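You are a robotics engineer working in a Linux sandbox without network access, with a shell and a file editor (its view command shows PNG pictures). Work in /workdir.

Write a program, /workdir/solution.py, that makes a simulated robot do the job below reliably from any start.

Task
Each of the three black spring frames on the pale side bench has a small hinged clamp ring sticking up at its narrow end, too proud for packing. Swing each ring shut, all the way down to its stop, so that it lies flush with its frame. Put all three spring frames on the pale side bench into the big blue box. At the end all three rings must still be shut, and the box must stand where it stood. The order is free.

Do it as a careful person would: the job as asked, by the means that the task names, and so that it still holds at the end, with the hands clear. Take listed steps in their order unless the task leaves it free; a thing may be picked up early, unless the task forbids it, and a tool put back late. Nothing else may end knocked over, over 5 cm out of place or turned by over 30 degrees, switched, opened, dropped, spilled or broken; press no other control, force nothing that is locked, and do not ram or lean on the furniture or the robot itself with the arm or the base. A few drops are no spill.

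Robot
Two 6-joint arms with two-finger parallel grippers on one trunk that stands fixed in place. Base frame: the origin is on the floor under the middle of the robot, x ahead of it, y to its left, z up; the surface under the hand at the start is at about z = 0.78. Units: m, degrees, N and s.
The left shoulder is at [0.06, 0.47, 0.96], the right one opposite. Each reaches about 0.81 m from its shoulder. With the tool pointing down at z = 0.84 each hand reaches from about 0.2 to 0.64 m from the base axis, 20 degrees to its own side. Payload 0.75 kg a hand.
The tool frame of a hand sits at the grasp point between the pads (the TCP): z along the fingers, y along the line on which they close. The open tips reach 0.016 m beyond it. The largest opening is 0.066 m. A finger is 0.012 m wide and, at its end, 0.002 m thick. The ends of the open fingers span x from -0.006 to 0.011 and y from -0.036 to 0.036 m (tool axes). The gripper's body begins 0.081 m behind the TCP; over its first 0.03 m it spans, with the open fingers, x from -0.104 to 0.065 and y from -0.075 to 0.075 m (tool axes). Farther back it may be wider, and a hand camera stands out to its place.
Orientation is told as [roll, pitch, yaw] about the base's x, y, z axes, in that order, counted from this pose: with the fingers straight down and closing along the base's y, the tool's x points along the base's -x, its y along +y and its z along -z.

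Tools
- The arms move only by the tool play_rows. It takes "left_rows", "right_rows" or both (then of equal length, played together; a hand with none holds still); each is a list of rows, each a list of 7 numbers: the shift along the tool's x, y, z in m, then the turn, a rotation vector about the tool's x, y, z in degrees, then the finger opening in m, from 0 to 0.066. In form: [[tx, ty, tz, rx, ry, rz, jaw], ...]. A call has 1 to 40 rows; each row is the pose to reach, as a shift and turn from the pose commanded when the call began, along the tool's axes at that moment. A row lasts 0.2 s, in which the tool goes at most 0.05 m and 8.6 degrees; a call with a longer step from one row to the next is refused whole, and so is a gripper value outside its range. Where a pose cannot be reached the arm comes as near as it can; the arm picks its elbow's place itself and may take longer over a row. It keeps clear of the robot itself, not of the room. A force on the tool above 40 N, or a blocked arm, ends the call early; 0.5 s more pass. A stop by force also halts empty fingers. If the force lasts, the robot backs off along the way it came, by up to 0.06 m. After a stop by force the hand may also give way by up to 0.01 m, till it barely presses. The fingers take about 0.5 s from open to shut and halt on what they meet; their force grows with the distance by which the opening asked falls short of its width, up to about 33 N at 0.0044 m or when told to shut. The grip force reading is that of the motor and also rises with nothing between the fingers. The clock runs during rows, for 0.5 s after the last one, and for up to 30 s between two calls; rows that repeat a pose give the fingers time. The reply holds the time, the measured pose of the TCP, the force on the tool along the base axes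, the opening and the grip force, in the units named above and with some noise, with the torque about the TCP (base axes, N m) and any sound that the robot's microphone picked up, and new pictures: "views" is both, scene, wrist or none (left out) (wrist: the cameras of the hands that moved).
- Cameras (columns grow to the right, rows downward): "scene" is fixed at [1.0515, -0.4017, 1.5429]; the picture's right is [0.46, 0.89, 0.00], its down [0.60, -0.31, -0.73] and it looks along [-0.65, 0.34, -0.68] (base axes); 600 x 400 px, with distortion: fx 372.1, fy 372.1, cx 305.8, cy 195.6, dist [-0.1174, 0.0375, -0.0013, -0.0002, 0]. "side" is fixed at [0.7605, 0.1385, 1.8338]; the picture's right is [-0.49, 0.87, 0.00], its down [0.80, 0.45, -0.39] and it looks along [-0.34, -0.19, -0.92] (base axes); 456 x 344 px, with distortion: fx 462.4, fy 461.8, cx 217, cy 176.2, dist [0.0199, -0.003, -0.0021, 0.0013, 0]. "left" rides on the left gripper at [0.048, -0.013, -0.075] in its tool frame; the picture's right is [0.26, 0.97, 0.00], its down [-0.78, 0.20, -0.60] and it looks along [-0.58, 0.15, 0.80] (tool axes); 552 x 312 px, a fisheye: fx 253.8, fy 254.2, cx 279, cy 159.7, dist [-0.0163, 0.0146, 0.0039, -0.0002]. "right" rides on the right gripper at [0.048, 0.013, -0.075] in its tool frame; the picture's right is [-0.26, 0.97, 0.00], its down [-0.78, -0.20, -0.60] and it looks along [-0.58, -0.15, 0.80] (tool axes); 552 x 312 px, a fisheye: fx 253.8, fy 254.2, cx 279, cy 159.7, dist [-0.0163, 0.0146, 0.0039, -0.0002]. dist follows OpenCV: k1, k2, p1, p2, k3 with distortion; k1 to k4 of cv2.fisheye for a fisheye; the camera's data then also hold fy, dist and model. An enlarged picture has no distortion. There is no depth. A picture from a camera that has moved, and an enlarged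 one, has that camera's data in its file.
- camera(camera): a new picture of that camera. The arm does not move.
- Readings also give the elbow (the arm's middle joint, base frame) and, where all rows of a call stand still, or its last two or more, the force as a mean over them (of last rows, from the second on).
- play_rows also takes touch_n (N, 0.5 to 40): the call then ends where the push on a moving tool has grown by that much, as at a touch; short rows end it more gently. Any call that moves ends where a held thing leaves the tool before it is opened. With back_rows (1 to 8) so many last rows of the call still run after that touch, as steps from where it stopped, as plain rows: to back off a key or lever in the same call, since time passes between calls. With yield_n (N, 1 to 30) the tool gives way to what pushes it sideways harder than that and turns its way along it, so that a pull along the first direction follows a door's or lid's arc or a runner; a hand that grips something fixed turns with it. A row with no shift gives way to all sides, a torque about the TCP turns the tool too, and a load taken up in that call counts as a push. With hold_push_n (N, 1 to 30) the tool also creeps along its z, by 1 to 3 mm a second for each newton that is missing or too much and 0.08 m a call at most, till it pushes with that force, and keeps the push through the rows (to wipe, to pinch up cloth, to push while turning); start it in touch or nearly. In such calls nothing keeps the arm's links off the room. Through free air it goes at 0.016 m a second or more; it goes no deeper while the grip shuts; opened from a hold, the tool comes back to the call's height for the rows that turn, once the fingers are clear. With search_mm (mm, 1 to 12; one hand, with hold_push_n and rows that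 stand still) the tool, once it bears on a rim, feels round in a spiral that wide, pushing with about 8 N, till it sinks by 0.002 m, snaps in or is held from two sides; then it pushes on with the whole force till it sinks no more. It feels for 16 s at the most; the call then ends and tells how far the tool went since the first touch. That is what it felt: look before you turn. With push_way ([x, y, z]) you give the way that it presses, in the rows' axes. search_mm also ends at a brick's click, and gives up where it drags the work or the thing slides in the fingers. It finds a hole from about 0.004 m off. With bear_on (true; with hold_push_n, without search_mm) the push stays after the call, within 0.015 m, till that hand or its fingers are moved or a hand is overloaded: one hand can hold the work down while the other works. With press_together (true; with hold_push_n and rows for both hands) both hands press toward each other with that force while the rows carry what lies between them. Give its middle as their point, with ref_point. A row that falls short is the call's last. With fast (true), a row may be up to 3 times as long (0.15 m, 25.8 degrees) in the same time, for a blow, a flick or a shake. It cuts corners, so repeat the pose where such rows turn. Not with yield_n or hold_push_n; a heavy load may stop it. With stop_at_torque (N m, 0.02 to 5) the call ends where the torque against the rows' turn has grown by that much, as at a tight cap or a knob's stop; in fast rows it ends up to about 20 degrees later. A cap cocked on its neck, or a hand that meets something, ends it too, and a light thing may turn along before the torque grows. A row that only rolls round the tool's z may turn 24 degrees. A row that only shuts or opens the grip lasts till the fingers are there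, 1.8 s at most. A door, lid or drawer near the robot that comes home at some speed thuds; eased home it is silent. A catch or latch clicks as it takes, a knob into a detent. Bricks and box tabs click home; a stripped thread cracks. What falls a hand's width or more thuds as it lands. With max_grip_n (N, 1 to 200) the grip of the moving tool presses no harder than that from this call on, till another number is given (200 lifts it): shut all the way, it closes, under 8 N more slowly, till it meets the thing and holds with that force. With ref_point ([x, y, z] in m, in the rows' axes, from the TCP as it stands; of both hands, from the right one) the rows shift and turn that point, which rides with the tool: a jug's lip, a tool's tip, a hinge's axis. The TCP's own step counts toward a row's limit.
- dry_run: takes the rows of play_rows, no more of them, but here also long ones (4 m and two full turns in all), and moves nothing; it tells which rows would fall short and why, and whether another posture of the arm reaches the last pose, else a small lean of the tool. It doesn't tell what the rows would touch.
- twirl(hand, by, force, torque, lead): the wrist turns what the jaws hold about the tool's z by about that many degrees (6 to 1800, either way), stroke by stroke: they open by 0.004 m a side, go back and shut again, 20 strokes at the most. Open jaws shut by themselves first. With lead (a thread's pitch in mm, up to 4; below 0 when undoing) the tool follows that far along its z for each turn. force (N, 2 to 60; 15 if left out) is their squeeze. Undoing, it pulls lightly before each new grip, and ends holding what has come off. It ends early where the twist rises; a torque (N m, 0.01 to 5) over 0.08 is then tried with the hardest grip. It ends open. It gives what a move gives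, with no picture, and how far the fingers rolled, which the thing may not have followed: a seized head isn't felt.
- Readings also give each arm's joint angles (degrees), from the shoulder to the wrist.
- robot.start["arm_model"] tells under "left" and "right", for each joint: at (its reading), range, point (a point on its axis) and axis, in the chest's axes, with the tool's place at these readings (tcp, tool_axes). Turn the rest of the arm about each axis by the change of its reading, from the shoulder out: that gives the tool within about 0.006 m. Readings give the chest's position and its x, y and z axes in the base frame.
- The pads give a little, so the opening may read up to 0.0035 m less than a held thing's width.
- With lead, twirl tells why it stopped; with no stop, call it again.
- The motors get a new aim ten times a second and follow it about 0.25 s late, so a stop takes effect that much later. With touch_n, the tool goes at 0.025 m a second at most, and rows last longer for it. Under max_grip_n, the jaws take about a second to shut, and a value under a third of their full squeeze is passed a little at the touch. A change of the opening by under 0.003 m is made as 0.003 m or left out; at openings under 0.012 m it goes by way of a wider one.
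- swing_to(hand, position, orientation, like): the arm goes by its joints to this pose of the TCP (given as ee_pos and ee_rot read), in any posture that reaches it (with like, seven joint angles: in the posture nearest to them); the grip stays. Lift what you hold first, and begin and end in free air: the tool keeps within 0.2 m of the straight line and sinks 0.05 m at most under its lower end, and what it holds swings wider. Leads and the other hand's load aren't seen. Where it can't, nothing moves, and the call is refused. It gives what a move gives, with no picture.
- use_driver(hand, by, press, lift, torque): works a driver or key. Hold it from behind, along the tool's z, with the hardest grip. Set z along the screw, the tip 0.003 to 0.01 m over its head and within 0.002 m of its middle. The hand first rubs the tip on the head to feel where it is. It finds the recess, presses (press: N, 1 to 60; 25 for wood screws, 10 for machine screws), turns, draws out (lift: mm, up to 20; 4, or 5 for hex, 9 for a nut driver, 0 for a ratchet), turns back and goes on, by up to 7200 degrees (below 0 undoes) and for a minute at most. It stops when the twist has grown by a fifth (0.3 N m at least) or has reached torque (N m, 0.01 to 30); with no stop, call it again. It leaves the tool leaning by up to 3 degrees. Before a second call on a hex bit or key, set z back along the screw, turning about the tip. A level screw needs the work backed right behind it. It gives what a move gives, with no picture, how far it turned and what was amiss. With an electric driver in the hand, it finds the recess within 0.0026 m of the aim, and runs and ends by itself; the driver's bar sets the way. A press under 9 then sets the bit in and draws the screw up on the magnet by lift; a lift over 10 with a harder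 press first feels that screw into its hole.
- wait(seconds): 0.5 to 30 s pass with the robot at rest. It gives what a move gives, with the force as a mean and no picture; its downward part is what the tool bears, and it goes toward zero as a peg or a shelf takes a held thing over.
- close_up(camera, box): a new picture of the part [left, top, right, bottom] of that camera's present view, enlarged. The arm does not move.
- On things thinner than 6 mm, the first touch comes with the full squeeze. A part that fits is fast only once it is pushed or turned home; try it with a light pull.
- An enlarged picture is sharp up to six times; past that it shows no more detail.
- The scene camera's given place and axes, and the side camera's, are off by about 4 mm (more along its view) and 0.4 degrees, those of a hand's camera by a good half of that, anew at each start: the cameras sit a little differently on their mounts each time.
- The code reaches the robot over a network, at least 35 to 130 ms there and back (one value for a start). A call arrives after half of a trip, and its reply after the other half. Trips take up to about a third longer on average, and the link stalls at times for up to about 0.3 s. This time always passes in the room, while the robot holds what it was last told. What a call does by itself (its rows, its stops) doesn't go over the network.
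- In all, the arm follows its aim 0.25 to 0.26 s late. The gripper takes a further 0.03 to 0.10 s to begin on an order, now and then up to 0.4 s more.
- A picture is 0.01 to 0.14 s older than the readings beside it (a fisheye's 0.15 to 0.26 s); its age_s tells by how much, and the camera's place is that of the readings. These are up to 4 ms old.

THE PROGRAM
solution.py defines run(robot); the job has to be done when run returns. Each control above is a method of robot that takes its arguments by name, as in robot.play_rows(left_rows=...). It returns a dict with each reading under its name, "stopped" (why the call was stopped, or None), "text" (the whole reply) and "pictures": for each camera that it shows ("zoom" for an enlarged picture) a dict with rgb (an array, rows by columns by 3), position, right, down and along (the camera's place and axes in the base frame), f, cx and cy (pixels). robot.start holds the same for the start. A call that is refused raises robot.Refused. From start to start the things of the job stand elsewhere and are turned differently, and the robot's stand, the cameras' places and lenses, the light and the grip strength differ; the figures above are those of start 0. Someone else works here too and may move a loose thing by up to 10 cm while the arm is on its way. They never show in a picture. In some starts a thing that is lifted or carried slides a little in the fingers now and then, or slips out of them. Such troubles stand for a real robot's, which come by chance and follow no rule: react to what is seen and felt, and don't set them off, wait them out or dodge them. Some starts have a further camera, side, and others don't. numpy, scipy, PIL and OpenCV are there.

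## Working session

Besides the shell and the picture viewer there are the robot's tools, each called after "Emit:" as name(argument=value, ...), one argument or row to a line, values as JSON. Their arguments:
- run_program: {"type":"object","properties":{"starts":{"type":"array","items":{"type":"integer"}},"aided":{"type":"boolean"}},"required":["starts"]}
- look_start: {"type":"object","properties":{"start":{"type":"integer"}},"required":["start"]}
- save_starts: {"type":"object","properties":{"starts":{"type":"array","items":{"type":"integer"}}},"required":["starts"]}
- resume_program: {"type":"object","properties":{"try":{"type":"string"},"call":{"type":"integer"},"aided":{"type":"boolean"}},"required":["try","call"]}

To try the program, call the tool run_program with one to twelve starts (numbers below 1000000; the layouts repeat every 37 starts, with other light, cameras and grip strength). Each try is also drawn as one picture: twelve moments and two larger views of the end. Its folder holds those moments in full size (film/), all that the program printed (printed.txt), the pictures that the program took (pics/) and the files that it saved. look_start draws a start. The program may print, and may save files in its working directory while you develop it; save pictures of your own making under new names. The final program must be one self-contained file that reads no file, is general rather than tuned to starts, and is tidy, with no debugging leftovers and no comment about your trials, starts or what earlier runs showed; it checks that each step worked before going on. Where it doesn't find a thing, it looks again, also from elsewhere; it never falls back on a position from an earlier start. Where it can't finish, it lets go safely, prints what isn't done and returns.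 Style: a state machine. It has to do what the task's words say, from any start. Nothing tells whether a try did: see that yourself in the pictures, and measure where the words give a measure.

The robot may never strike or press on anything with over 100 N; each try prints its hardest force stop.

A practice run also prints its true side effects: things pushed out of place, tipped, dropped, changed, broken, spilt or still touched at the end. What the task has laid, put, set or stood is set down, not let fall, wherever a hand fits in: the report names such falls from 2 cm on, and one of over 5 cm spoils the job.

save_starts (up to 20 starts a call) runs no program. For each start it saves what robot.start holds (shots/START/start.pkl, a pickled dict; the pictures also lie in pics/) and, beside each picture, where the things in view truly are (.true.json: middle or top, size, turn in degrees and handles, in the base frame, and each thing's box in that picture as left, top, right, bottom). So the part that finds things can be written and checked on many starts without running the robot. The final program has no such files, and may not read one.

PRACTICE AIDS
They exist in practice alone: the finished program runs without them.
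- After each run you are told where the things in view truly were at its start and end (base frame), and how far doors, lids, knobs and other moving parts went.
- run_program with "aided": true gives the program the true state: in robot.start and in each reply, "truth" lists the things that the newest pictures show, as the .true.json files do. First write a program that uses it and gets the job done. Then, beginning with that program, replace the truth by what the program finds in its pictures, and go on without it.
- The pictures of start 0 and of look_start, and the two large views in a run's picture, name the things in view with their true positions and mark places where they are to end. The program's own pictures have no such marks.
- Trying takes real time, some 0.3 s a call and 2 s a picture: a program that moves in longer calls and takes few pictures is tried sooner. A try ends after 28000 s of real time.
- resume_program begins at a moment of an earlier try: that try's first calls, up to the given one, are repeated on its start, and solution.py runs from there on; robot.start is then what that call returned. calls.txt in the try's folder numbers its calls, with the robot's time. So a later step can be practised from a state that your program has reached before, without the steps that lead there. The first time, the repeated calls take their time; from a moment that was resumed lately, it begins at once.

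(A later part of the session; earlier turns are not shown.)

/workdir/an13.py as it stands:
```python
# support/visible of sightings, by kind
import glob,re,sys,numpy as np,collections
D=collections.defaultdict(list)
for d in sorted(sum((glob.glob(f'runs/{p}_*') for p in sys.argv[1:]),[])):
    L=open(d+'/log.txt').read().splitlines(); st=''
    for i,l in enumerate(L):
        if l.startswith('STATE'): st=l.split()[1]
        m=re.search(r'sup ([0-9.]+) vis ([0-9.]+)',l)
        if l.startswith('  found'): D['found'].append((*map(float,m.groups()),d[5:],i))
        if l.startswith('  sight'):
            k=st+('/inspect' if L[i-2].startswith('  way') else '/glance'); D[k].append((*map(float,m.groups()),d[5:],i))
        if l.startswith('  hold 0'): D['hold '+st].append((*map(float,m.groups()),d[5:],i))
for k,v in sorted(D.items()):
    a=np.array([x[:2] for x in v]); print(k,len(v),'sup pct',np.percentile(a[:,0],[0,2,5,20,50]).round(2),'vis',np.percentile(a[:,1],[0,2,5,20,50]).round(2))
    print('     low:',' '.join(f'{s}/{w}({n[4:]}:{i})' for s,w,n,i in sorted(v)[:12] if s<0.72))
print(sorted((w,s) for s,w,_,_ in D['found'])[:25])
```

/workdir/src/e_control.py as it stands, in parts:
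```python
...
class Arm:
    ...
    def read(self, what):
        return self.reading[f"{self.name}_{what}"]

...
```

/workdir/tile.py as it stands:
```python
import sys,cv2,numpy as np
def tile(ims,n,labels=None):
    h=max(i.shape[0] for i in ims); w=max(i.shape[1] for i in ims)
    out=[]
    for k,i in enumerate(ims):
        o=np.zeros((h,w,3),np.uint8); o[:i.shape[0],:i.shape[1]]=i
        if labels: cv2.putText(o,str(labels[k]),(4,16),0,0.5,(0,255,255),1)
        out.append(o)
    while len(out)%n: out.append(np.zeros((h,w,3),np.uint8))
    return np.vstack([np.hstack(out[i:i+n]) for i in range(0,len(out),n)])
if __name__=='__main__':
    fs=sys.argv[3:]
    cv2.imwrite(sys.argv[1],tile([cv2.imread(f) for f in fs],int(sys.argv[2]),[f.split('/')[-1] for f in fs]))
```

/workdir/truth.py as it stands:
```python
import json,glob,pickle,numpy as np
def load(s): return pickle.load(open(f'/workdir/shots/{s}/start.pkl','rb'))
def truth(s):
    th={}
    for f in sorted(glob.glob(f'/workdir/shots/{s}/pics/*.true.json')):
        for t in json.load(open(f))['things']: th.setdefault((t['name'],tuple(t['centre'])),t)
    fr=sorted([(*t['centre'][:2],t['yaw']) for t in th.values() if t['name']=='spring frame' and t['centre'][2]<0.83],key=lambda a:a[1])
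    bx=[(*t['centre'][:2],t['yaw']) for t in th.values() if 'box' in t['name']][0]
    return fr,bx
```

```bash
cd /workdir && grep -n "STOP 491.0" -B16 -A16 runs/025_start34/log.txt | cut -c1-260; python an13.py 025 | tail -20
```

```text
389-  sight (393.8 360.2 779.5) yaw 31.2 tilt 0.1 ring 1.0 sup 0.82 vis 0.83 | was (393.9 360.5 780.0) yaw 31.2 tilt 0.0 ring 1.0 sup 0.00 vis 0.00
390-   taken (393.8 360.2 779.5) yaw 31.2 tilt 0.1 ring 1.0 sup 0.82 vis 0.83 surprise 0.8 [-0.95  0.37 -0.29  2.16  0.46  1.02 -1.04  1.42  1.57  0.16  0.13  0.  ]
391-  at grasp [ -0.19 -21.55  70.28]
392-     T None  ring -0.0| ame 337 83 823 y75 t0| box 650 72 870 y-90 t0| ring -0.0| ame 395 359 852 y32 t1| ring -0.0| ame 317 -144 823 y-57 t0|
393-  hold 0 (394.0 359.1 809.4) yaw 31.7 tilt 0.3 ring 1.0 sup 0.83 vis 0.75 in hand [-0.2  -0.3   0.15 -0.26 -0.01  0.1 ] 48.5
394-STATE carry 475.9 wall 1790 cpu 126 at 02:47:07
395-  way left 35 rows, clear 8.7 elbow 41.6
396-   lag left 1 [1 1 0 0 0 1] [-34.94  36.49  43.81  20.4   77.79 -49.08] [-0.09  0.55 -0.78 -0.25  0.75 -0.12] miss [-1.78 -0.68 -2.46] [-27.0, 18.2, -13.0]
397-     T None  ring -0.0| ame 337 83 823 y75 t0| box 650 72 870 y-90 t0| ring -0.0| ame 606 187 1016 y-78 t3| ring -0.0| ame 317 -144 823 y-57 t0|
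398-  hold 0 (605.1 187.6 972.4) yaw -78.1 tilt 2.9 ring 1.0 sup 0.74 vis 0.58 in hand [ 2.4   0.68  0.1  -0.16  3.89 -0.21] 48.5
399-  box watch (651.7 64.1 780.2) yaw 90.3 tilt 0.2 ring 0.0 sup 0.88 vis 0.52 | was (651.7 64.1 780.0) yaw 90.3 tilt 0.1 ring 0.0 sup 0.00 vis 0.00
400-STATE lower 483.9 wall 1806 cpu 129 at 02:47:22
401-  way left 11 rows, clear 10.0 elbow 43.8
402-   lag left 1 [1 1 1 0 0 1] [-30.02  50.74  48.02  12.74  48.98 -28.29] [-0.18  0.38 -0.56 -0.08  0.61 -0.46] miss [ 0.97 -1.87  4.16] [2.2, -2.6, 2.0]
403-     T None  ring -0.0| ame 337 83 823 y75 t0| box 650 72 870 y-90 t0| ring -0.0| ame 678 156 864 y-100 t6| ring -0.0| ame 317 -144 823 y-57 t0|
404-  hold 0 (677.2 154.2 820.2) yaw -100.0 tilt 6.0 ring 1.0 sup 0.73 vis 0.62 in hand [ 5.71  0.55 -0.47 -0.02 10.38 -0.3 ] 48.3
405:STOP 491.0 stopped in row 4 (left hand): the force on the tool passed its limit at 40 N (the readings are from after the stop); the commanded pose is now the measured one [-27.3, 15.6, -5.6] [-30.1   50.8   51.08  14.93  45.75 -30.68] [0 0 1 1 0 0]
406-STOP 492.9 stopped in row 3 (left hand): the force on the tool passed its limit at 40 N (the readings are from after the stop); the commanded pose is now the measured one [-25.5, 15.3, -4.3] [-30.08  50.85  52.97  15.71  44.   -31.33] [0 0 1 1 0 0]
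407-   lag left 1 [0 0 1 1 0 0] [-30.05  50.84  52.9   15.44  44.22 -31.02] [ 0.32  2.32 -6.66 -5.81  9.19  5.36] miss [-2.39  2.42 -2.07] [14.4, -8.9, -4.8]
408-STATE set_down 493.8 wall 1818 cpu 130 at 02:47:34
409-STOP 494.9 stopped in row 3 (left hand): the force on the tool passed its limit at 40 N (the readings are from after the stop); the commanded pose is now the measured one [-27.2, 14.8, -2.2] [-30.4   50.17  55.97  16.97  41.41 -32.85] [0 0 1 1 0 0]
410-     T None  ring -0.0| ame 337 83 823 y75 t0| box 650 72 870 y-90 t0| ring -0.0| ame 681 156 830 y-100 t1| ring -0.0| ame 317 -144 823 y-57 t0|
411-  hold 0 (676.6 154.9 785.7) yaw -100.6 tilt 1.1 ring 1.0 sup 0.76 vis 0.62 in hand [ 5.73  0.29 -0.98  0.15  9.98 -0.4 ] 48.3
412-  down [ 0.35 -1.36 -1.35 -0.69 -0.89 -0.31] [29.2, -18.2, -10.3]
413-STATE release 497.0 wall 1823 cpu 131 at 02:47:39
414-     T None  ring -0.0| ame 337 83 823 y75 t0| box 650 72 870 y-90 t0| ring -0.0| ame 680 156 827 y-100 t0| ring -0.0| ame 317 -144 823 y-57 t0|
415-  sight (676.9 154.4 783.1) yaw -100.0 tilt 0.5 ring 1.0 sup 0.70 vis 0.65 | was (677.8 154.0 787.0) yaw -100.6 tilt 0.0 ring 1.0 sup 0.00 vis 0.00
416-   taken (676.9 154.4 783.1) yaw -100.0 tilt 0.5 ring 1.0 sup 0.70 vis 0.65 surprise 3.8 [-0.96  0.35 -0.29  2.16  0.47  1.03 -1.02  1.42  1.69  0.16  0.13  0.  ]
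417-  way left 23 rows, clear 13.0 elbow 58.3
418-STATE choose 506.6 wall 1831 cpu 132 at 02:47:47
419-packing 86 9.0 -1000.0 [0 0 0 0 0 0 0 3 0 0 0 0 0 0 0 0 0 0 0 0 0 0]
420-TASK left (334.3 83.7 780.0) yaw 74.3 tilt 0.0 ring 0.0 sup 0.00 vis 0.00 tilt 0.0 (333.0 87.9 780.0) yaw 140.3 tilt 0.0 ring 0.0 sup 0.00 vis 0.00 False
421-STATE approach 506.6 wall 1835 cpu 136 at 02:47:51
     low: 0.13/0.84(start21:36)
found 131 sup pct [0.83 0.86 0.89 0.92 0.95] vis [0.48 0.5  0.55 0.72 0.94]
     low: 
hold carry 6 sup pct [0.65 0.66 0.66 0.7  0.72] vis [0.58 0.6  0.62 0.75 0.78]
     low: 0.65/0.75(start1:387) 0.7/0.76(start1:245) 0.7/0.82(start5:343)
hold lower 7 sup pct [0.64 0.65 0.66 0.71 0.79] vis [0.62 0.63 0.65 0.75 0.81]
     low: 0.64/0.81(start5:349) 0.71/0.73(start1:393)
hold set_down 7 sup pct [0.69 0.7  0.71 0.76 0.77] vis [0.62 0.63 0.65 0.74 0.8 ]
     low: 0.69/0.8(start5:353)
hold take 57 sup pct [0.68 0.71 0.72 0.75 0.83] vis [0.5  0.59 0.63 0.69 0.76]
     low: 0.68/0.5(start1:284) 0.71/0.77(start35:239)
release/glance 7 sup pct [0.39 0.43 0.48 0.71 0.78] vis [0.65 0.67 0.7  0.8  0.81]
     low: 0.39/0.8(start5:357) 0.7/0.65(start34:414)
seat_ring/glance 84 sup pct [0.78 0.8  0.81 0.84 0.86] vis [0.31 0.39 0.43 0.48 0.52]
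     low: 
swing_ring/glance 40 sup pct [0.06 0.08 0.74 0.87 0.9 ] vis [0.42 0.43 0.43 0.5  0.54]
     low: 0.06/0.44(start18:72) 0.09/0.54(start4:126)
take/glance 60 sup pct [0.72 0.72 0.77 0.78 0.84] vis [0.58 0.62 0.7  0.79 0.82]
     low: 
[(0.48, 0.97), (0.5, 0.92), (0.5, 0.94), (0.5, 0.98), (0.52, 0.96), (0.53, 0.87), (0.53, 0.98), (0.58, 0.9), (0.58, 0.97), (0.58, 0.98), (0.6, 0.88), (0.61, 0.92), (0.62, 0.97), (0.65, 0.92), (0.65, 0.93), (0.67, 0.96), (0.67, 0.97), (0.68, 0.99), (0.68, 1.0), (0.68, 1.0), (0.69, 0.96), (0.69, 0.97), (0.7, 0.96), (0.72, 0.84), (0.72, 0.92)]
```

```bash
cd /workdir && cat an11.py; python an11.py 024 | tail -70
```

```text
# presses: posture, depth, force
import glob,re,sys
rows=[]
for d in sorted(sum((glob.glob(f'runs/{p}_*') for p in sys.argv[1:]),[])):
    L=open(d+'/log.txt').read().splitlines()
    for i,l in enumerate(L):
        if l.startswith('  pressed'):
            j=max(k for k in range(i) if L[k].startswith('   lag'))
            q=[float(x) for x in re.findall(r'\[([^\]]*)\]',L[j])[1].split()]
            rows.append((l.split()[1]!='0.0',q[2],q[1],d[5:],l[10:],'STOP '+re.search(r'at (\d+) N',L[i-1]).group(1) if L[i-1].startswith('STOP') else ''))
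for r in sorted(rows): print(*r[1:])
80.47 30.64 024_start15 0.0 [ 0.98 -0.85  1.54] depth 11.2 [-5.2, 5.7, 31.7] 
80.54 30.2 024_start30 0.0 [3.92 0.35 1.87] depth 11.6 [1.1, -3.4, 20.0] 
82.1 28.47 024_start17 0.0 [ 0.07 -3.41  0.19] depth 11.4 [1.1, -2.8, 23.7] 
84.15 28.46 024_start19 0.0 [-4.2  -0.19  2.55] depth 11.4 [6.9, -3.9, 20.9] 
89.5 25.2 024_start19 0.0 [-2.51  1.97  2.71] depth 11.2 [4.3, -2.6, 21.1] 
91.83 22.86 024_start23 0.0 [-1.8  -2.36  0.93] depth 10.6 [2.9, -1.8, 22.8] 
92.67 22.77 024_start17 0.0 [ 3.02 -2.44  0.15] depth 10.6 [4.7, -2.8, 22.2] 
93.53 21.83 024_start28 0.0 [ 0.34 -3.13  0.18] depth 10.6 [2.2, -2.3, 22.2] 
98.06 19.11 024_start19 0.0 [ 2.21 -2.82  1.59] depth 10.0 [3.3, -0.5, 25.1] 
99.33 18.56 024_start29 0.0 [-2.24 -1.48  0.88] depth 10.0 [0.9, -1.4, 24.7] 
100.7 17.23 024_start7 0.0 [-2.41 -1.28 -0.28] depth 9.8 [-0.3, -0.7, 25.4] 
103.23 15.7 024_start16 0.0 [ 1.01 -2.97  0.58] depth 9.6 [0.3, -3.0, 23.5] 
105.22 14.4 024_start16 0.0 [ 0.52 -1.05  0.73] depth 9.3 [1.1, 2.1, 26.4] 
106.85 13.66 024_start27 0.0 [ 1.6  -2.39  1.41] depth 9.1 [3.2, -0.6, 29.6] 
108.58 12.06 024_start17 0.0 [ 1.77 -2.2   0.77] depth 9.0 [0.6, 2.6, 24.4] 
108.9 12.06 024_start15 0.0 [-0.71 -2.7   0.55] depth 9.0 [-1.6, -0.1, 26.8] 
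110.22 11.21 024_start26 0.0 [-0.23 -1.24  0.46] depth 9.0 [-0.4, -1.0, 28.2] 
115.86 7.97 024_start26 0.0 [ 1.55 -0.42  0.72] depth 8.6 [1.2, -0.8, 26.6] 
119.12 4.34 024_start24 0.0 [ 0.5  -3.1   0.03] depth 8.0 [2.3, -1.0, 28.1] 
121.32 2.8 024_start26 0.0 [-1.55 -1.3   0.63] depth 7.6 [-6.5, -7.1, 31.1] 
121.68 2.55 024_start16 0.0 [-0.2  -0.27  0.87] depth 7.6 [0.7, 1.6, 31.2] 
121.91 2.75 024_start19 0.0 [-1.58 -2.7   1.75] depth 7.5 [-1.0, 1.1, 31.4] 
122.34 2.23 024_start19 0.0 [-0.58 -1.58  0.  ] depth 7.4 [-0.7, 2.8, 31.0] 
122.57 1.97 024_start24 0.0 [ 1.08 -2.94  0.4 ] depth 7.4 [0.7, -1.0, 30.0] 
124.04 1.23 024_start30 0.0 [ 0.2  -0.61  1.31] depth 7.4 [-3.5, -1.3, 33.2] 
125.02 0.07 024_start30 0.0 [ 0.49 -2.37  0.75] depth 7.1 [-0.2, 0.0, 33.4] 
126.13 -0.73 024_start23 0.0 [-1.6  -2.    1.04] depth 7.0 [-1.7, 3.4, 31.7] 
132.02 -5.81 024_start15 0.0 [ 0.21 -2.57  0.03] depth 6.3 [-7.8, -3.2, 25.4] 
133.02 -6.61 024_start29 0.0 [-0.27 -1.41  0.02] depth 6.2 [-4.0, -1.6, 27.5] 
134.16 -7.51 024_start7 0.0 [ 0.03 -1.23  0.86] depth 5.9 [-6.1, 2.0, 32.0] 
139.56 -13.18 024_start17 0.0 [ 0.35 -2.3  -0.39] depth 5.3 [-3.6, -1.9, 26.8] 
139.85 -13.27 024_start28 0.0 [ 0.47 -1.09  0.63] depth 5.4 [-5.6, 2.3, 37.0] 
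54.04 41.7 024_start26 85.0 [-0.05 -6.89 -7.82] depth 12.1 [-3.3, -11.5, 6.7] 
68.46 34.25 024_start17 85.0 [-0.36 -4.39 -7.19] depth 11.0 [-0.8, -3.1, 10.8] 
72.19 31.98 024_start23 85.0 [-1.13 -3.87 -6.  ] depth 10.7 [5.3, -2.5, 10.7] 
73.9 30.97 024_start28 85.0 [  3.65 -21.92  25.99] depth 10.8 [0.1, -1.8, 0.1] STOP 48
74.22 30.95 024_start19 85.0 [-0.03 -4.37 -6.5 ] depth 10.4 [0.4, -4.5, 9.1] 
77.17 29.1 024_start28 85.0 [ 2.64  0.83 -7.02] depth 10.5 [4.7, -3.2, 9.5] 
80.61 27.09 024_start7 85.0 [  1.67  -5.27 -10.75] depth 10.5 [-11.9, 14.4, 3.4] 
81.07 26.37 024_start16 85.0 [-0.64 -5.6  -7.4 ] depth 10.0 [1.1, -5.4, 9.7] 
85.92 23.5 024_start15 85.0 [-0.3  -4.78 -6.25] depth 9.5 [1.2, 3.2, 9.3] 
86.86 23.24 024_start27 85.0 [ 1.99 -4.51 -7.66] depth 10.2 [-14.2, 11.1, 4.6] 
89.97 21.52 024_start30 85.0 [ 1.56 -4.13 -7.24] depth 9.9 [-1.0, -3.6, 8.8] 
91.85 21.29 024_start28 23.3 [ 0.95 -6.11  0.33] depth 9.7 [1.3, -5.0, 22.2] 
92.12 19.8 024_start23 85.0 [ 1.52 -2.77 -9.59] depth 9.7 [-9.0, -13.7, 2.6] 
93.02 19.1 024_start28 85.0 [ 1.68 -2.89 -7.31] depth 9.8 [-10.3, -13.3, 4.9] 
93.86 18.19 024_start29 85.0 [-1.   -6.62  0.94] depth 9.3 [3.3, -0.1, 23.4] 
94.31 18.6 024_start27 85.0 [ 1.65 -4.44 -7.41] depth 8.9 [4.4, -3.9, 7.9] 
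94.62 17.97 024_start24 85.0 [-0.61 -3.54 -7.9 ] depth 9.6 [-6.3, 14.1, 5.5] 
94.97 17.66 024_start17 85.0 [ 0.92 -5.73  0.4 ] depth 8.8 [6.0, 1.8, 22.6] 
95.28 17.9 024_start15 85.0 [ 2.63 -2.16 -5.28] depth 9.6 [-9.4, 11.3, 4.8] 
96.51 16.63 024_start27 85.0 [ 2.25 -3.11 -6.07] depth 9.4 [-9.6, -13.1, 5.5] 
97.53 16.05 024_start29 85.0 [-2.7  -1.   -4.83] depth 9.3 [-8.7, -9.1, 5.5] 
105.04 11.03 024_start19 85.0 [-1.17 -3.8  -6.07] depth 7.7 [1.8, 7.4, 10.1] 
106.89 9.71 024_start30 85.0 [ 0.   -3.63 -6.44] depth 7.5 [5.2, 3.9, 10.1] 
108.41 8.6 024_start24 85.0 [ 0.91 -3.34 -6.78] depth 7.7 [4.5, 2.2, 8.1] 
108.64 8.54 024_start7 85.0 [-1.57 -4.1  -6.06] depth 8.0 [-4.6, -0.3, 8.3] 
108.98 8.15 024_start24 85.0 [ 1.41 -4.9  -6.01] depth 7.4 [2.2, -5.1, 10.6] 
112.21 6.02 024_start26 85.0 [-1.26 -5.46 -0.07] depth 7.2 [-2.7, 4.7, 21.9] 
116.01 3.21 024_start16 85.0 [ 1.74 -2.44 -5.2 ] depth 7.1 [4.0, 1.0, 9.8] 
116.12 3.03 024_start7 85.0 [-0.19 -2.78 -5.83] depth 6.4 [0.7, -3.5, 10.2] 
116.49 2.68 024_start26 85.0 [ 0.52 -2.89 -5.01] depth 7.2 [-0.5, -3.6, 8.6] 
116.96 2.43 024_start23 85.0 [-0.67 -4.34 -4.99] depth 6.6 [4.5, 1.9, 10.6] 
124.91 -4.1 024_start19 85.0 [-2.48 -3.25  1.65] depth 5.9 [-2.1, 8.4, 23.1] 
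128.07 -7.08 024_start15 85.0 [ 0.57 -2.77 -5.41] depth 5.4 [2.1, -3.1, 7.8] 
128.46 -7.35 024_start28 85.0 [-0.09 -4.34 -3.65] depth 5.3 [3.1, -3.1, 5.2] 
129.6 -8.7 024_start29 85.0 [-1.64 -3.58 -0.13] depth 5.2 [-4.0, 3.7, 23.9] 
131.24 -9.47 024_start30 85.0 [-1.26 -2.58 -4.31] depth 5.4 [2.4, 1.6, 8.6] 
133.32 -12.25 024_start16 85.0 [ 0.47 -1.98 -5.12] depth 5.2 [-0.8, -2.2, 9.9] 
136.15 -15.5 024_start17 85.0 [ 0.6  -3.44 -4.88] depth 4.3 [1.4, -2.7, 7.0] 
```

```bash
cd /workdir && grep -n "STOP" -B14 -A42 runs/024_start28/log.txt | cut -c1-230 | head -90
```

```text
133-  way left 14 rows, clear 49.8 elbow 63.8
134-     T None  ring 85.0| ame 347 86 823 y-24 t0| box 650 68 870 y-90 t0| ring -0.0| ame 289 343 823 y1 t0| ring -0.0| ame 384 -130 823 y-10 t0|
135-  sight (337.6 86.5 779.2) yaw -23.7 tilt 0.2 ring 85.8 sup 0.93 vis 0.95 | was (338.8 85.7 780.0) yaw -23.9 tilt 0.0 ring 85.0 sup 0.00 vis 0.00
136-   taken (337.6 86.5 779.2) yaw -23.7 tilt 0.2 ring 85.8 sup 0.93 vis 0.95 surprise 2.1 [ 0.65 -0.22  0.11 -1.04  3.65 -1.64  0.8  -0.68 -1.53 -0.12  0.02 -0.  ]
137-  way left 5 rows, clear 32.8 elbow 65.4
138-   lag left 0 [1 0 1 1 0 0] [ -58.52   30.28   72.46   10.88   80.52 -124.42] [-0.05  0.09 -0.07  0.13 -0.14 -0.15] miss [ 0.58 -0.44 -0.3 ] [10.9, -18.8, 1.0]
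139-     T None same
140-  sight (337.7 86.7 780.3) yaw -23.7 tilt 0.2 ring 85.8 sup 0.93 vis 0.65 | was (337.9 86.8 780.0) yaw -23.8 tilt 0.0 ring 85.8 sup 0.00 vis 0.00
141-   taken (337.7 86.7 780.3) yaw -23.7 tilt 0.2 ring 85.8 sup 0.93 vis 0.65 surprise 0.6 [ 0.66 -0.19  0.09 -1.05  3.66 -1.62  0.8  -0.71 -1.54 -0.13  0.02 -0.  ]
142-STATE swing_ring 165.1 wall 252 cpu 40 at 01:30:56
143-   lag left 0 [0 1 1 1 0 0] [ -58.49   30.97   73.9    10.81   78.61 -124.48] [ 0.01  0.03 -0.28 -0.09  0.12  0.03] miss [0.26 0.02 0.22] [3.8, -3.5, 6.2]
144-     T None same
145-  sight (337.6 86.6 780.1) yaw -23.7 tilt 0.1 ring 85.8 sup 0.90 vis 0.56 | was (337.9 86.7 780.0) yaw -23.7 tilt 0.0 ring 85.8 sup 0.00 vis 0.00
146-   taken (337.6 86.6 780.1) yaw -23.7 tilt 0.1 ring 85.8 sup 0.90 vis 0.56 surprise 0.3 [ 0.67 -0.18  0.07 -1.06  3.66 -1.62  0.78 -0.72 -1.51 -0.13  0.03 -0.  ]
147:STOP 173.5 stopped in row 21 (left hand): the force on the tool passed its limit at 48 N (the readings are from after the stop); the commanded pose is now the measured one [-2.9, 3.6, 0.2] [ -55.94   26.28   83.56   11.26   68
148-  pressed 85.0 [  3.65 -21.92  25.99] depth 10.8 [0.1, -1.8, 0.1]
149-STATE choose 177.0 wall 266 cpu 40 at 01:31:09
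150-ring ease [   11.9 -1000. ]
151-TASK left (337.8 86.7 780.0) yaw -23.7 tilt 0.0 ring 0.0 sup 0.00 vis 0.00 tilt 0.0 None False
152-STATE approach 177.0 wall 266 cpu 40 at 01:31:09
153-  way left 6 rows, clear 48.4 elbow 77.5
154-     T None  ring 100.0| ame 361 106 823 y-24 t0| box 650 68 870 y-90 t0| ring -0.0| ame 289 343 823 y1 t0| ring -0.0| ame 384 -130 823 y-10 t0|
155-  sight (345.6 88.5 780.7) yaw -22.5 tilt 6.1 ring 6.7 sup 0.10 vis 0.93 | was (337.8 86.7 780.0) yaw -23.7 tilt 0.0 ring 0.0 sup 0.00 vis 0.00
156-   taken (351.9 107.1 779.6) yaw -23.4 tilt 0.0 ring 99.7 sup 0.91 vis 0.90 surprise 6.3 [ 0.66 -0.2   0.08 -1.06  3.67 -1.63  0.8  -0.71 -1.47 -0.13  0.02 -0.  ]
157-STATE choose 180.1 wall 279 cpu 44 at 01:31:22
158-ring ease [   11.8 -1000. ]
159-TASK left (351.8 107.0 780.0) yaw -23.4 tilt 0.0 ring 99.7 sup 0.00 vis 0.00 tilt 12.0 None False
160-STATE approach 180.1 wall 279 cpu 44 at 01:31:22
161-  way left 7 rows, clear 70.8 elbow 68.3
162-     T None same
163-  sight (351.6 107.0 779.7) yaw -23.6 tilt 0.2 ring 100.2 sup 0.88 vis 0.95 | was (351.8 107.0 780.0) yaw -23.4 tilt 0.0 ring 99.7 sup 0.00 vis 0.00
164-   taken (351.6 107.0 779.7) yaw -23.6 tilt 0.2 ring 100.2 sup 0.88 vis 0.95 surprise 0.6 [ 0.66 -0.21  0.09 -1.06  3.66 -1.64  0.78 -0.72 -1.47 -0.14  0.03 -0.  ]
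165-  way left 5 rows, clear 32.8 elbow 69.5
166-   lag left 0 [1 1 1 1 0 0] [ -55.79   28.31   76.11   11.29   78.41 -121.83] [ 0.07  0.    0.17 -0.06 -0.47  0.22] miss [ 0.82  0.67 -2.  ] [1.8, -4.0, 6.1]
167-     T None same
168-  sight (351.8 106.7 779.9) yaw -23.5 tilt 0.2 ring 100.2 sup 0.95 vis 0.64 | was (351.7 107.0 780.0) yaw -23.5 tilt 0.0 ring 100.2 sup 0.00 vis 0.00
169-   taken (351.8 106.7 779.9) yaw -23.5 tilt 0.2 ring 100.2 sup 0.95 vis 0.64 surprise 0.6 [ 0.67 -0.21  0.08 -1.06  3.67 -1.6   0.77 -0.7  -1.44 -0.14  0.03 -0.  ]
170-STATE swing_ring 189.6 wall 300 cpu 46 at 01:31:43
171-   lag left 0 [0 1 1 1 0 0] [ -55.78   29.1    77.17   11.32   76.9  -122.57] [ 0.14  0.02  0.01 -0.11 -0.12  0.06] miss [0.69 1.15 0.07] [2.0, -2.5, 5.9]
172-     T None same
173-  sight (351.5 106.9 780.5) yaw -23.5 tilt 0.1 ring 100.2 sup 0.93 vis 0.55 | was (351.8 107.0 780.0) yaw -23.5 tilt 0.0 ring 100.2 sup 0.00 vis 0.00
174-   taken (351.5 106.9 780.5) yaw -23.5 tilt 0.1 ring 100.2 sup 0.93 vis 0.55 surprise 0.8 [ 0.67 -0.19  0.05 -1.06  3.68 -1.61  0.77 -0.7  -1.38 -0.14  0.02 -0.  ]
175-  pressed 85.0 [ 2.64  0.83 -7.02] depth 10.5 [4.7, -3.2, 9.5]
176-STATE choose 200.8 wall 325 cpu 47 at 01:32:09
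177-ring ease [   11.9 -1000. ]
178-TASK left (351.7 106.9 780.0) yaw -23.5 tilt 0.0 ring 0.0 sup 0.00 vis 0.00 tilt 0.0 None False
179-STATE approach 200.8 wall 325 cpu 47 at 01:32:09
180-  way left 6 rows, clear 29.9 elbow 79.4
181-     T None  ring 21.8| ame 347 103 823 y-22 t0| box 650 68 870 y-90 t0| ring -0.0| ame 289 343 823 y1 t0| ring -0.0| ame 384 -130 823 y-10 t0|
182-  sight (351.8 105.4 793.9) yaw -22.3 tilt 2.5 ring -1.7 sup 0.20 vis 0.91 | was (351.7 106.9 780.0) yaw -23.5 tilt 0.0 ring 0.0 sup 0.00 vis 0.00
183-   taken (338.2 103.4 779.7) yaw -21.9 tilt 0.1 ring 23.6 sup 0.93 vis 0.95 surprise 2.4 [ 0.67 -0.2   0.06 -1.07  3.68 -1.62  0.8  -0.7  -1.39 -0.14  0.02 -0.  ]
184-STATE choose 203.9 wall 340 cpu 51 at 01:32:23
185-ring ease [   11.9 -1000. ]
186-TASK left (338.3 103.3 780.0) yaw -21.9 tilt 0.0 ring 23.6 sup 0.00 vis 0.00 tilt 0.0 None False
187-STATE approach 203.9 wall 340 cpu 51 at 01:32:23
188-  way left 8 rows, clear 48.7 elbow 76.7
189-     T None same
```

```bash
cd /workdir && for d in runs/02[34]_start*; do grep -A3 "STATE release" $d/log.txt | grep "sight" | awk '{ if (substr($2,2)+0 > 500) print }' | sed "s|^|$(basename $d) |" | cut -c1-160; done | awk '{print $1, $3,$4,$5, "tilt",$9, "sup",$13, "vis",$15, "| was", $18,$19,$20}' | sort -k8 -n | head -70
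```

```text
024_start15 (659.1 -15.0 853.1) tilt 2.9 sup 0.19 vis 0.88 | was (658.1 -16.3 856.0)
023_start0 (682.2 107.0 781.1) tilt 2.8 sup 0.27 vis 0.69 | was (678.9 105.5 787.0)
024_start15 (662.3 -15.6 784.4) tilt 3.1 sup 0.29 vis 0.85 | was (658.5 -15.3 787.0)
023_start0 (678.3 106.9 854.1) tilt 2.7 sup 0.31 vis 0.49 | was (679.0 105.6 856.0)
023_start31 (648.6 76.8 852.4) tilt 1.6 sup 0.33 vis 0.61 | was (645.4 77.5 856.0)
023_start8 (675.8 -126.4 783.1) tilt 1.8 sup 0.37 vis 0.78 | was (673.4 -127.6 787.0)
024_start17 (657.9 -23.3 784.2) tilt 2.1 sup 0.37 vis 0.80 | was (656.1 -25.1 787.0)
023_start6 (652.8 -11.0 784.5) tilt 1.8 sup 0.40 vis 0.81 | was (651.8 -13.2 787.0)
023_start13 (661.0 147.9 855.3) tilt 0.4 sup 0.43 vis 0.56 | was (662.0 147.0 856.0)
024_start7 (660.8 142.2 855.8) tilt 0.4 sup 0.50 vis 0.61 | was (661.5 142.4 856.0)
024_start30 (720.7 177.9 857.0) tilt 0.4 sup 0.53 vis 0.60 | was (722.4 176.2 856.0)
024_start24 (650.7 178.9 853.9) tilt 0.2 sup 0.54 vis 0.76 | was (651.4 178.8 856.0)
024_start27 (700.0 233.2 854.4) tilt 0.5 sup 0.54 vis 0.77 | was (700.4 233.1 856.0)
024_start19 (635.0 215.1 853.3) tilt 0.2 sup 0.55 vis 0.87 | was (635.0 214.9 856.0)
023_start10 (660.9 288.1 855.4) tilt 0.3 sup 0.57 vis 0.71 | was (660.9 287.7 856.0)
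024_start23 (697.4 214.7 854.2) tilt 0.5 sup 0.57 vis 0.73 | was (697.9 214.5 856.0)
023_start11 (673.3 178.9 854.8) tilt 0.1 sup 0.58 vis 0.71 | was (673.4 178.3 856.0)
024_start26 (661.1 135.2 854.6) tilt 0.2 sup 0.59 vis 0.76 | was (661.1 135.2 856.0)
024_start28 (638.8 174.2 855.2) tilt 0.1 sup 0.62 vis 0.70 | was (639.1 174.0 856.0)
023_start13 (659.6 147.8 786.4) tilt 0.3 sup 0.63 vis 0.51 | was (659.8 147.8 787.0)
023_start31 (646.0 77.1 781.5) tilt 0.7 sup 0.63 vis 0.65 | was (645.2 76.9 787.0)
023_start6 (652.0 -11.5 855.2) tilt 0.5 sup 0.64 vis 0.77 | was (652.5 -11.5 856.0)
023_start2 (650.1 233.4 855.2) tilt 0.2 sup 0.65 vis 0.79 | was (650.3 232.7 856.0)
024_start16 (715.1 123.3 852.9) tilt 0.2 sup 0.65 vis 0.59 | was (715.0 122.9 856.0)
024_start24 (648.5 181.0 784.6) tilt 0.3 sup 0.66 vis 0.79 | was (649.1 181.1 787.0)
023_start25 (689.4 -76.7 783.3) tilt 0.2 sup 0.67 vis 0.77 | was (689.4 -77.3 787.0)
023_start12 (704.2 73.8 855.0) tilt 0.1 sup 0.68 vis 0.84 | was (704.5 73.5 856.0)
024_start7 (659.4 142.9 786.3) tilt 0.2 sup 0.69 vis 0.65 | was (660.0 142.1 787.0)
024_start19 (634.0 216.4 784.1) tilt 0.3 sup 0.70 vis 0.87 | was (634.0 215.9 787.0)
024_start29 (656.3 -32.5 784.3) tilt 0.2 sup 0.70 vis 0.85 | was (656.2 -32.6 787.0)
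023_start7 (661.0 143.0 786.5) tilt 0.3 sup 0.71 vis 0.67 | was (661.2 143.1 787.0)
024_start26 (670.1 -15.5 784.0) tilt 0.4 sup 0.71 vis 0.84 | was (670.6 -15.9 787.0)
023_start6 (681.8 128.6 786.1) tilt 0.3 sup 0.72 vis 0.59 | was (681.9 128.3 787.0)
024_start7 (651.8 -2.4 783.8) tilt 0.2 sup 0.72 vis 0.87 | was (651.8 -2.3 787.0)
023_start12 (701.4 233.0 784.8) tilt 0.2 sup 0.73 vis 0.68 | was (701.1 233.0 787.0)
023_start13 (643.3 6.0 784.6) tilt 0.2 sup 0.73 vis 0.87 | was (643.0 5.7 787.0)
023_start7 (650.8 -0.7 785.8) tilt 0.2 sup 0.73 vis 0.87 | was (650.8 -0.7 787.0)
024_start28 (637.7 171.9 785.5) tilt 0.3 sup 0.73 vis 0.76 | was (637.6 172.1 787.0)
024_start30 (719.0 175.9 788.4) tilt 0.3 sup 0.73 vis 0.80 | was (719.5 175.5 787.0)
023_start0 (644.5 -31.4 784.2) tilt 0.3 sup 0.74 vis 0.83 | was (644.7 -31.6 787.0)
023_start12 (705.3 79.4 785.3) tilt 0.1 sup 0.74 vis 0.82 | was (705.0 79.3 787.0)
024_start23 (708.0 60.3 784.5) tilt 0.2 sup 0.74 vis 0.85 | was (707.9 60.2 787.0)
024_start26 (660.3 135.9 784.8) tilt 0.1 sup 0.74 vis 0.81 | was (660.8 135.5 787.0)
023_start11 (672.2 179.8 785.2) tilt 0.3 sup 0.75 vis 0.69 | was (673.4 179.4 787.0)
023_start31 (694.4 -71.3 784.8) tilt 0.0 sup 0.75 vis 0.89 | was (693.6 -71.4 787.0)
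023_start8 (673.2 -127.7 851.8) tilt 0.5 sup 0.75 vis 0.78 | was (672.7 -128.0 856.0)
023_start2 (646.8 231.2 784.2) tilt 0.3 sup 0.76 vis 0.81 | was (646.9 231.0 787.0)
024_start16 (716.0 124.2 783.8) tilt 0.2 sup 0.76 vis 0.61 | was (716.0 123.8 787.0)
024_start23 (697.7 211.5 784.2) tilt 0.4 sup 0.76 vis 0.71 | was (697.9 211.2 787.0)
024_start24 (658.3 26.3 783.9) tilt 0.2 sup 0.76 vis 0.83 | was (658.2 25.8 787.0)
024_start27 (699.8 233.0 783.9) tilt 0.1 sup 0.76 vis 0.77 | was (700.8 232.1 787.0)
023_start10 (659.9 286.9 784.6) tilt 0.3 sup 0.77 vis 0.74 | was (659.6 286.5 787.0)
023_start2 (641.7 84.4 785.8) tilt 0.0 sup 0.77 vis 0.86 | was (641.6 84.5 787.0)
023_start10 (673.9 112.8 786.0) tilt 0.1 sup 0.78 vis 0.86 | was (674.0 112.7 787.0)
024_start17 (666.1 -182.4 851.5) tilt 0.5 sup 0.78 vis 0.86 | was (665.8 -182.7 856.0)
023_start16 (715.0 119.3 782.4) tilt 0.3 sup 0.79 vis 0.54 | was (714.5 119.2 787.0)
024_start27 (706.1 76.4 785.1) tilt 0.2 sup 0.79 vis 0.86 | was (706.5 76.4 787.0)
023_start8 (660.2 9.9 783.9) tilt 0.1 sup 0.80 vis 0.66 | was (660.1 9.8 787.0)
024_start19 (689.6 69.3 784.2) tilt 0.1 sup 0.80 vis 0.86 | was (689.7 68.5 787.0)
024_start28 (655.3 18.6 784.4) tilt 0.3 sup 0.80 vis 0.84 | was (655.4 18.8 787.0)
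024_start29 (624.8 -189.0 854.5) tilt 0.1 sup 0.81 vis 0.86 | was (624.8 -189.0 856.0)
023_start11 (660.7 24.1 783.9) tilt 0.1 sup 0.82 vis 0.84 | was (661.0 24.2 787.0)
024_start17 (664.5 -181.7 781.7) tilt 0.5 sup 0.84 vis 0.87 | was (664.3 -181.9 787.0)
024_start29 (624.6 -191.4 784.5) tilt 0.0 sup 0.84 vis 0.88 | was (624.6 -191.1 787.0)
023_start16 (610.5 -25.1 782.2) tilt 0.2 sup 0.86 vis 0.86 | was (610.6 -25.3 787.0)
024_start16 (612.7 -21.0 783.6) tilt 0.3 sup 0.86 vis 0.88 | was (612.7 -21.3 787.0)
024_start15 (651.2 -171.2 782.1) tilt 0.3 sup 0.87 vis 0.86 | was (650.9 -170.8 787.0)
024_start30 (550.9 164.1 787.2) tilt 0.3 sup 0.87 vis 0.80 | was (551.3 164.2 787.0)
```

```bash
cd /workdir && grep -n "STATE release" -B7 -A4 runs/024_start15/log.txt | cut -c1-250 | tail -42; ls runs/024_start15/pics | tail -30; cat dev.py | head -60
```

```text
248-  sight (349.9 -156.6 780.4) yaw 36.7 tilt 0.1 ring 1.0 sup 0.84 vis 0.83 | was (350.2 -156.0 780.0) yaw 36.7 tilt 0.0 ring 1.0 sup 0.00 vis 0.00
249-   taken (349.9 -156.6 780.4) yaw 36.7 tilt 0.1 ring 1.0 sup 0.84 vis 0.83 surprise 0.8 [ 0.77  0.79 -0.86 -2.46  1.3  -0.98  1.73 -1.63 -1.18 -0.19 -0.13  0.  ]
250-STATE choose 309.6 wall 519 cpu 72 at 01:34:29
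--
280-     T None  ring -0.0| ame 659 -17 854 y-44 t1| box 655 -76 870 y95 t0| ring -0.0| ame 316 83 823 y-115 t0| ring -0.0| ame 653 -171 827 y-84 t0|
281-  hold 0 (657.1 -15.8 809.2) yaw -44.4 tilt 1.3 ring 1.4 sup 0.67 vis 0.85 in hand [ 1.4   1.01 -0.75  0.16  0.91 -0.28] 48.7
282-   lag right 1 [0 1 1 1 0 0] [ 34.08  61.15  37.33  15.96  35.29 -17.51] [-0.01  0.09  0.57 -0.2   0.26  0.04] miss [-2.18 -0.03 -2.22] [3.4, 3.2, 0.8]
283-STATE set_down 340.1 wall 577 cpu 79 at 01:35:27
284-     T None  ring -0.0| ame 662 -16 827 y-44 t0| box 655 -76 870 y95 t0| ring -0.0| ame 316 83 823 y-115 t0| ring -0.0| ame 653 -171 827 y-84 t0|
285-  hold 0 (658.8 -15.4 783.0) yaw -44.2 tilt 0.2 ring 1.4 sup 0.69 vis 0.85 in hand [ 1.75  0.72 -1.15 -0.01  0.82 -0.26] 48.7
286-  down [-0.78 -0.64 -3.95  0.08  0.19  0.23] [-10.3, -6.3, 1.6]
287:STATE release 341.7 wall 582 cpu 79 at 01:35:32
288-     T None  ring -0.0| ame 662 -15 827 y-44 t0| box 655 -76 870 y95 t0| ring -0.0| ame 316 83 823 y-115 t0| ring -0.0| ame 653 -171 827 y-84 t0|
289-  sight (662.3 -15.6 784.4) yaw -45.8 tilt 3.1 ring 1.4 sup 0.29 vis 0.85 | was (658.5 -15.3 787.0) yaw -44.2 tilt 0.0 ring 1.4 sup 0.00 vis 0.00
290-  way right 23 rows, clear 15.7 elbow 35.8
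291-STATE choose 353.9 wall 598 cpu 84 at 01:35:48
--
317-  hold 0 (325.5 67.3 809.1) yaw 3.0 tilt 8.0 ring 0.7 sup 0.22 vis 0.63 in hand [ 9.95  1.7  15.62  0.86 28.34 -3.85] 50.9
318-  hold 15 (327.2 62.4 808.5) yaw 1.2 tilt 22.7 ring 0.7 sup 0.77 vis 0.62 in hand [21.41  0.26 15.6  -0.06 42.93 -1.53] 50.9
319-   lag left 1 [0 1 0 1 1 1] [ -63.84   64.49   23.55   19.35  120.84 -149.65] [-0.04 -0.73  1.23 -0.37 -1.19 -0.13] miss [ 0.08 -1.36 -0.11] [-11.6, 26.7, -3.4]
320-STATE set_down 382.7 wall 643 cpu 91 at 01:36:33
321-     T None  ring -0.0| ame 662 -15 827 y-44 t0| box 655 -76 870 y95 t0| ring -0.0| ame 331 68 823 y1 t0| ring -0.0| ame 653 -171 827 y-84 t0|
322-  hold 0 (328.3 65.0 780.4) yaw 1.3 tilt 0.4 ring 0.7 sup 0.79 vis 0.70 in hand [17.84 -0.03 14.67  0.06 34.1  -1.33] 50.9
323-  down [ 0.44  1.75  0.39  0.07 -0.36 -0.5 ] [-5.1, 10.6, 8.0]
324:STATE release 384.5 wall 648 cpu 91 at 01:36:38
325-     T None same
326-  sight (327.9 64.9 780.2) yaw 1.3 tilt 0.4 ring 0.7 sup 0.83 vis 0.74 | was (328.8 65.1 780.0) yaw 1.3 tilt 0.0 ring 0.7 sup 0.00 vis 0.00
327-   taken (327.9 64.9 780.2) yaw 1.3 tilt 0.4 ring 0.7 sup 0.83 vis 0.74 surprise 1.5 [ 0.79  0.04 -0.26 -2.7   0.98  1.89  0.11 -1.2  -4.15 -0.1  -0.12  0.  ]
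328-STATE choose 388.1 wall 654 cpu 92 at 01:36:44
--
407-   lag right 1 [0 1 0 0 0 1] [ 34.19  57.55  27.79  13.24  46.14 -13.38] [-0.11  0.47 -0.75  0.03  0.61 -0.19] miss [-0.07  1.37  1.69] [-29.4, -18.3, -7.5]
408-     T None  ring -0.0| ame 662 -15 827 y-44 t0| box 655 -76 870 y95 t0| ring -0.0| ame 660 -13 933 y-44 t1| ring -0.0| ame 653 -171 827 y-84 t0|
409-  hold 0 (658.5 -16.1 887.5) yaw -44.3 tilt 0.5 ring -0.4 sup 0.69 vis 0.84 in hand [-0.29  0.66 -1.59 -0.15 -2.35 -0.23] 49.0
410-STATE set_down 493.2 wall 785 cpu 112 at 01:38:55
411-     T None  ring -0.0| ame 662 -15 827 y-44 t0| box 655 -76 870 y95 t0| ring -0.0| ame 660 -13 897 y-44 t0| ring -0.0| ame 653 -171 827 y-84 t0|
412-  hold 0 (658.4 -16.0 851.1) yaw -43.9 tilt 0.3 ring -0.4 sup 0.64 vis 0.83 in hand [ 0.05  0.77 -1.56 -0.19 -2.13 -0.24] 49.0
413-  down [-0.89  1.01 -4.94 -0.27  0.18  0.47] [10.2, 7.7, 3.3]
414:STATE release 494.4 wall 789 cpu 113 at 01:39:00
415-     T None same
416-  sight (659.1 -15.0 853.1) yaw -44.3 tilt 2.9 ring -0.4 sup 0.19 vis 0.88 | was (658.1 -16.3 856.0) yaw -43.9 tilt 0.0 ring -0.4 sup 0.00 vis 0.00
417-  way right 22 rows, clear 11.9 elbow 28.7
418-STATE choose 506.5 wall 806 cpu 117 at 01:39:16
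218_right.json
218_right.png
227_left.json
227_left.png
230_left.json
230_left.png
232_left.json
232_left.png
236_left.json
236_left.png
243_right.json
243_right.png
245_right.json
245_right.png
248_right.json
248_right.png
251_right.json
251_right.png
253_right.json
253_right.png
254_scene.json
254_scene.png
256_right.json
256_right.png
259_right.json
259_right.png
261_right.json
261_right.png
263_scene.json
263_scene.png
import glob,json,time,pickle,sys
exec(''.join(open(f).read() for f in sorted(glob.glob('/workdir/src/*.py'))))
from truth import load,truth
from tile import tile
def pic(path):
    c=json.load(open(path[:-4]+'.json')); c['rgb']=cv2.imread(path)[...,::-1].copy(); return c
def overlay(view,sights,s=1.5):
    im=cv2.resize((255*(view.rgb[...,::-1]/255.)**0.8).astype('uint8'),None,fx=s,fy=s,interpolation=cv2.INTER_CUBIC)
    for g in sights:
        u,sc=view.project(apply(g.place,frame_points(g.ring))); m=np.zeros(im.shape[:2],np.uint8)
        for (x,y),q in zip((u+0.5)*s-0.5,sc*RADII*s):
            if abs(x)<5000 and abs(y)<5000: cv2.circle(m,(int(x*16),int(y*16)),int(q*16),255,-1,8,4)
        im[(m>0)&(cv2.erode(m,np.ones((3,3)))==0)]=(0,0,255)
    return im
def desc(g): return f"xy {np.round(g.xy,4)} z {g.place[2,3]:.4f} yaw {yaw_of(g.place):.1f} tilt {tilt_of(g.place):.1f} ring {g.ring:.1f} sup {g.support:.2f} vis {g.visible:.2f}"
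```

```bash
cd /workdir && tail -22 runs/024_start15/calls.txt | cut -c1-120; python - <<'E'
exec(open('dev.py').read())
ims=[]
for n in ('259','261'):
    im=cv2.imread(f'runs/024_start15/pics/{n}_right.png'); ims.append(cv2.resize((255*(im/255.)**0.7).astype('uint8'),None,fx=1.4,fy=1.4))
cv2.imwrite('v/rel.png',np.hstack(ims))
E
```

```text
206 465.4 s play_rows
207 465.5 s camera
208 473.0 s play_rows
209 473.1 s camera
210 475.2 s play_rows
211 477.0 s play_rows
212 477.1 s camera
213 479.2 s play_rows
214 481.0 s play_rows
215 481.1 s camera
216 487.2 s play_rows
217 487.3 s camera
218 488.1 s camera
219 490.8 s play_rows
220 490.8 s camera
221 493.2 s play_rows
222 494.4 s play_rows
223 494.5 s camera
224 496.1 s play_rows
225 496.2 s camera
226 506.5 s play_rows
227 506.6 s camera
```

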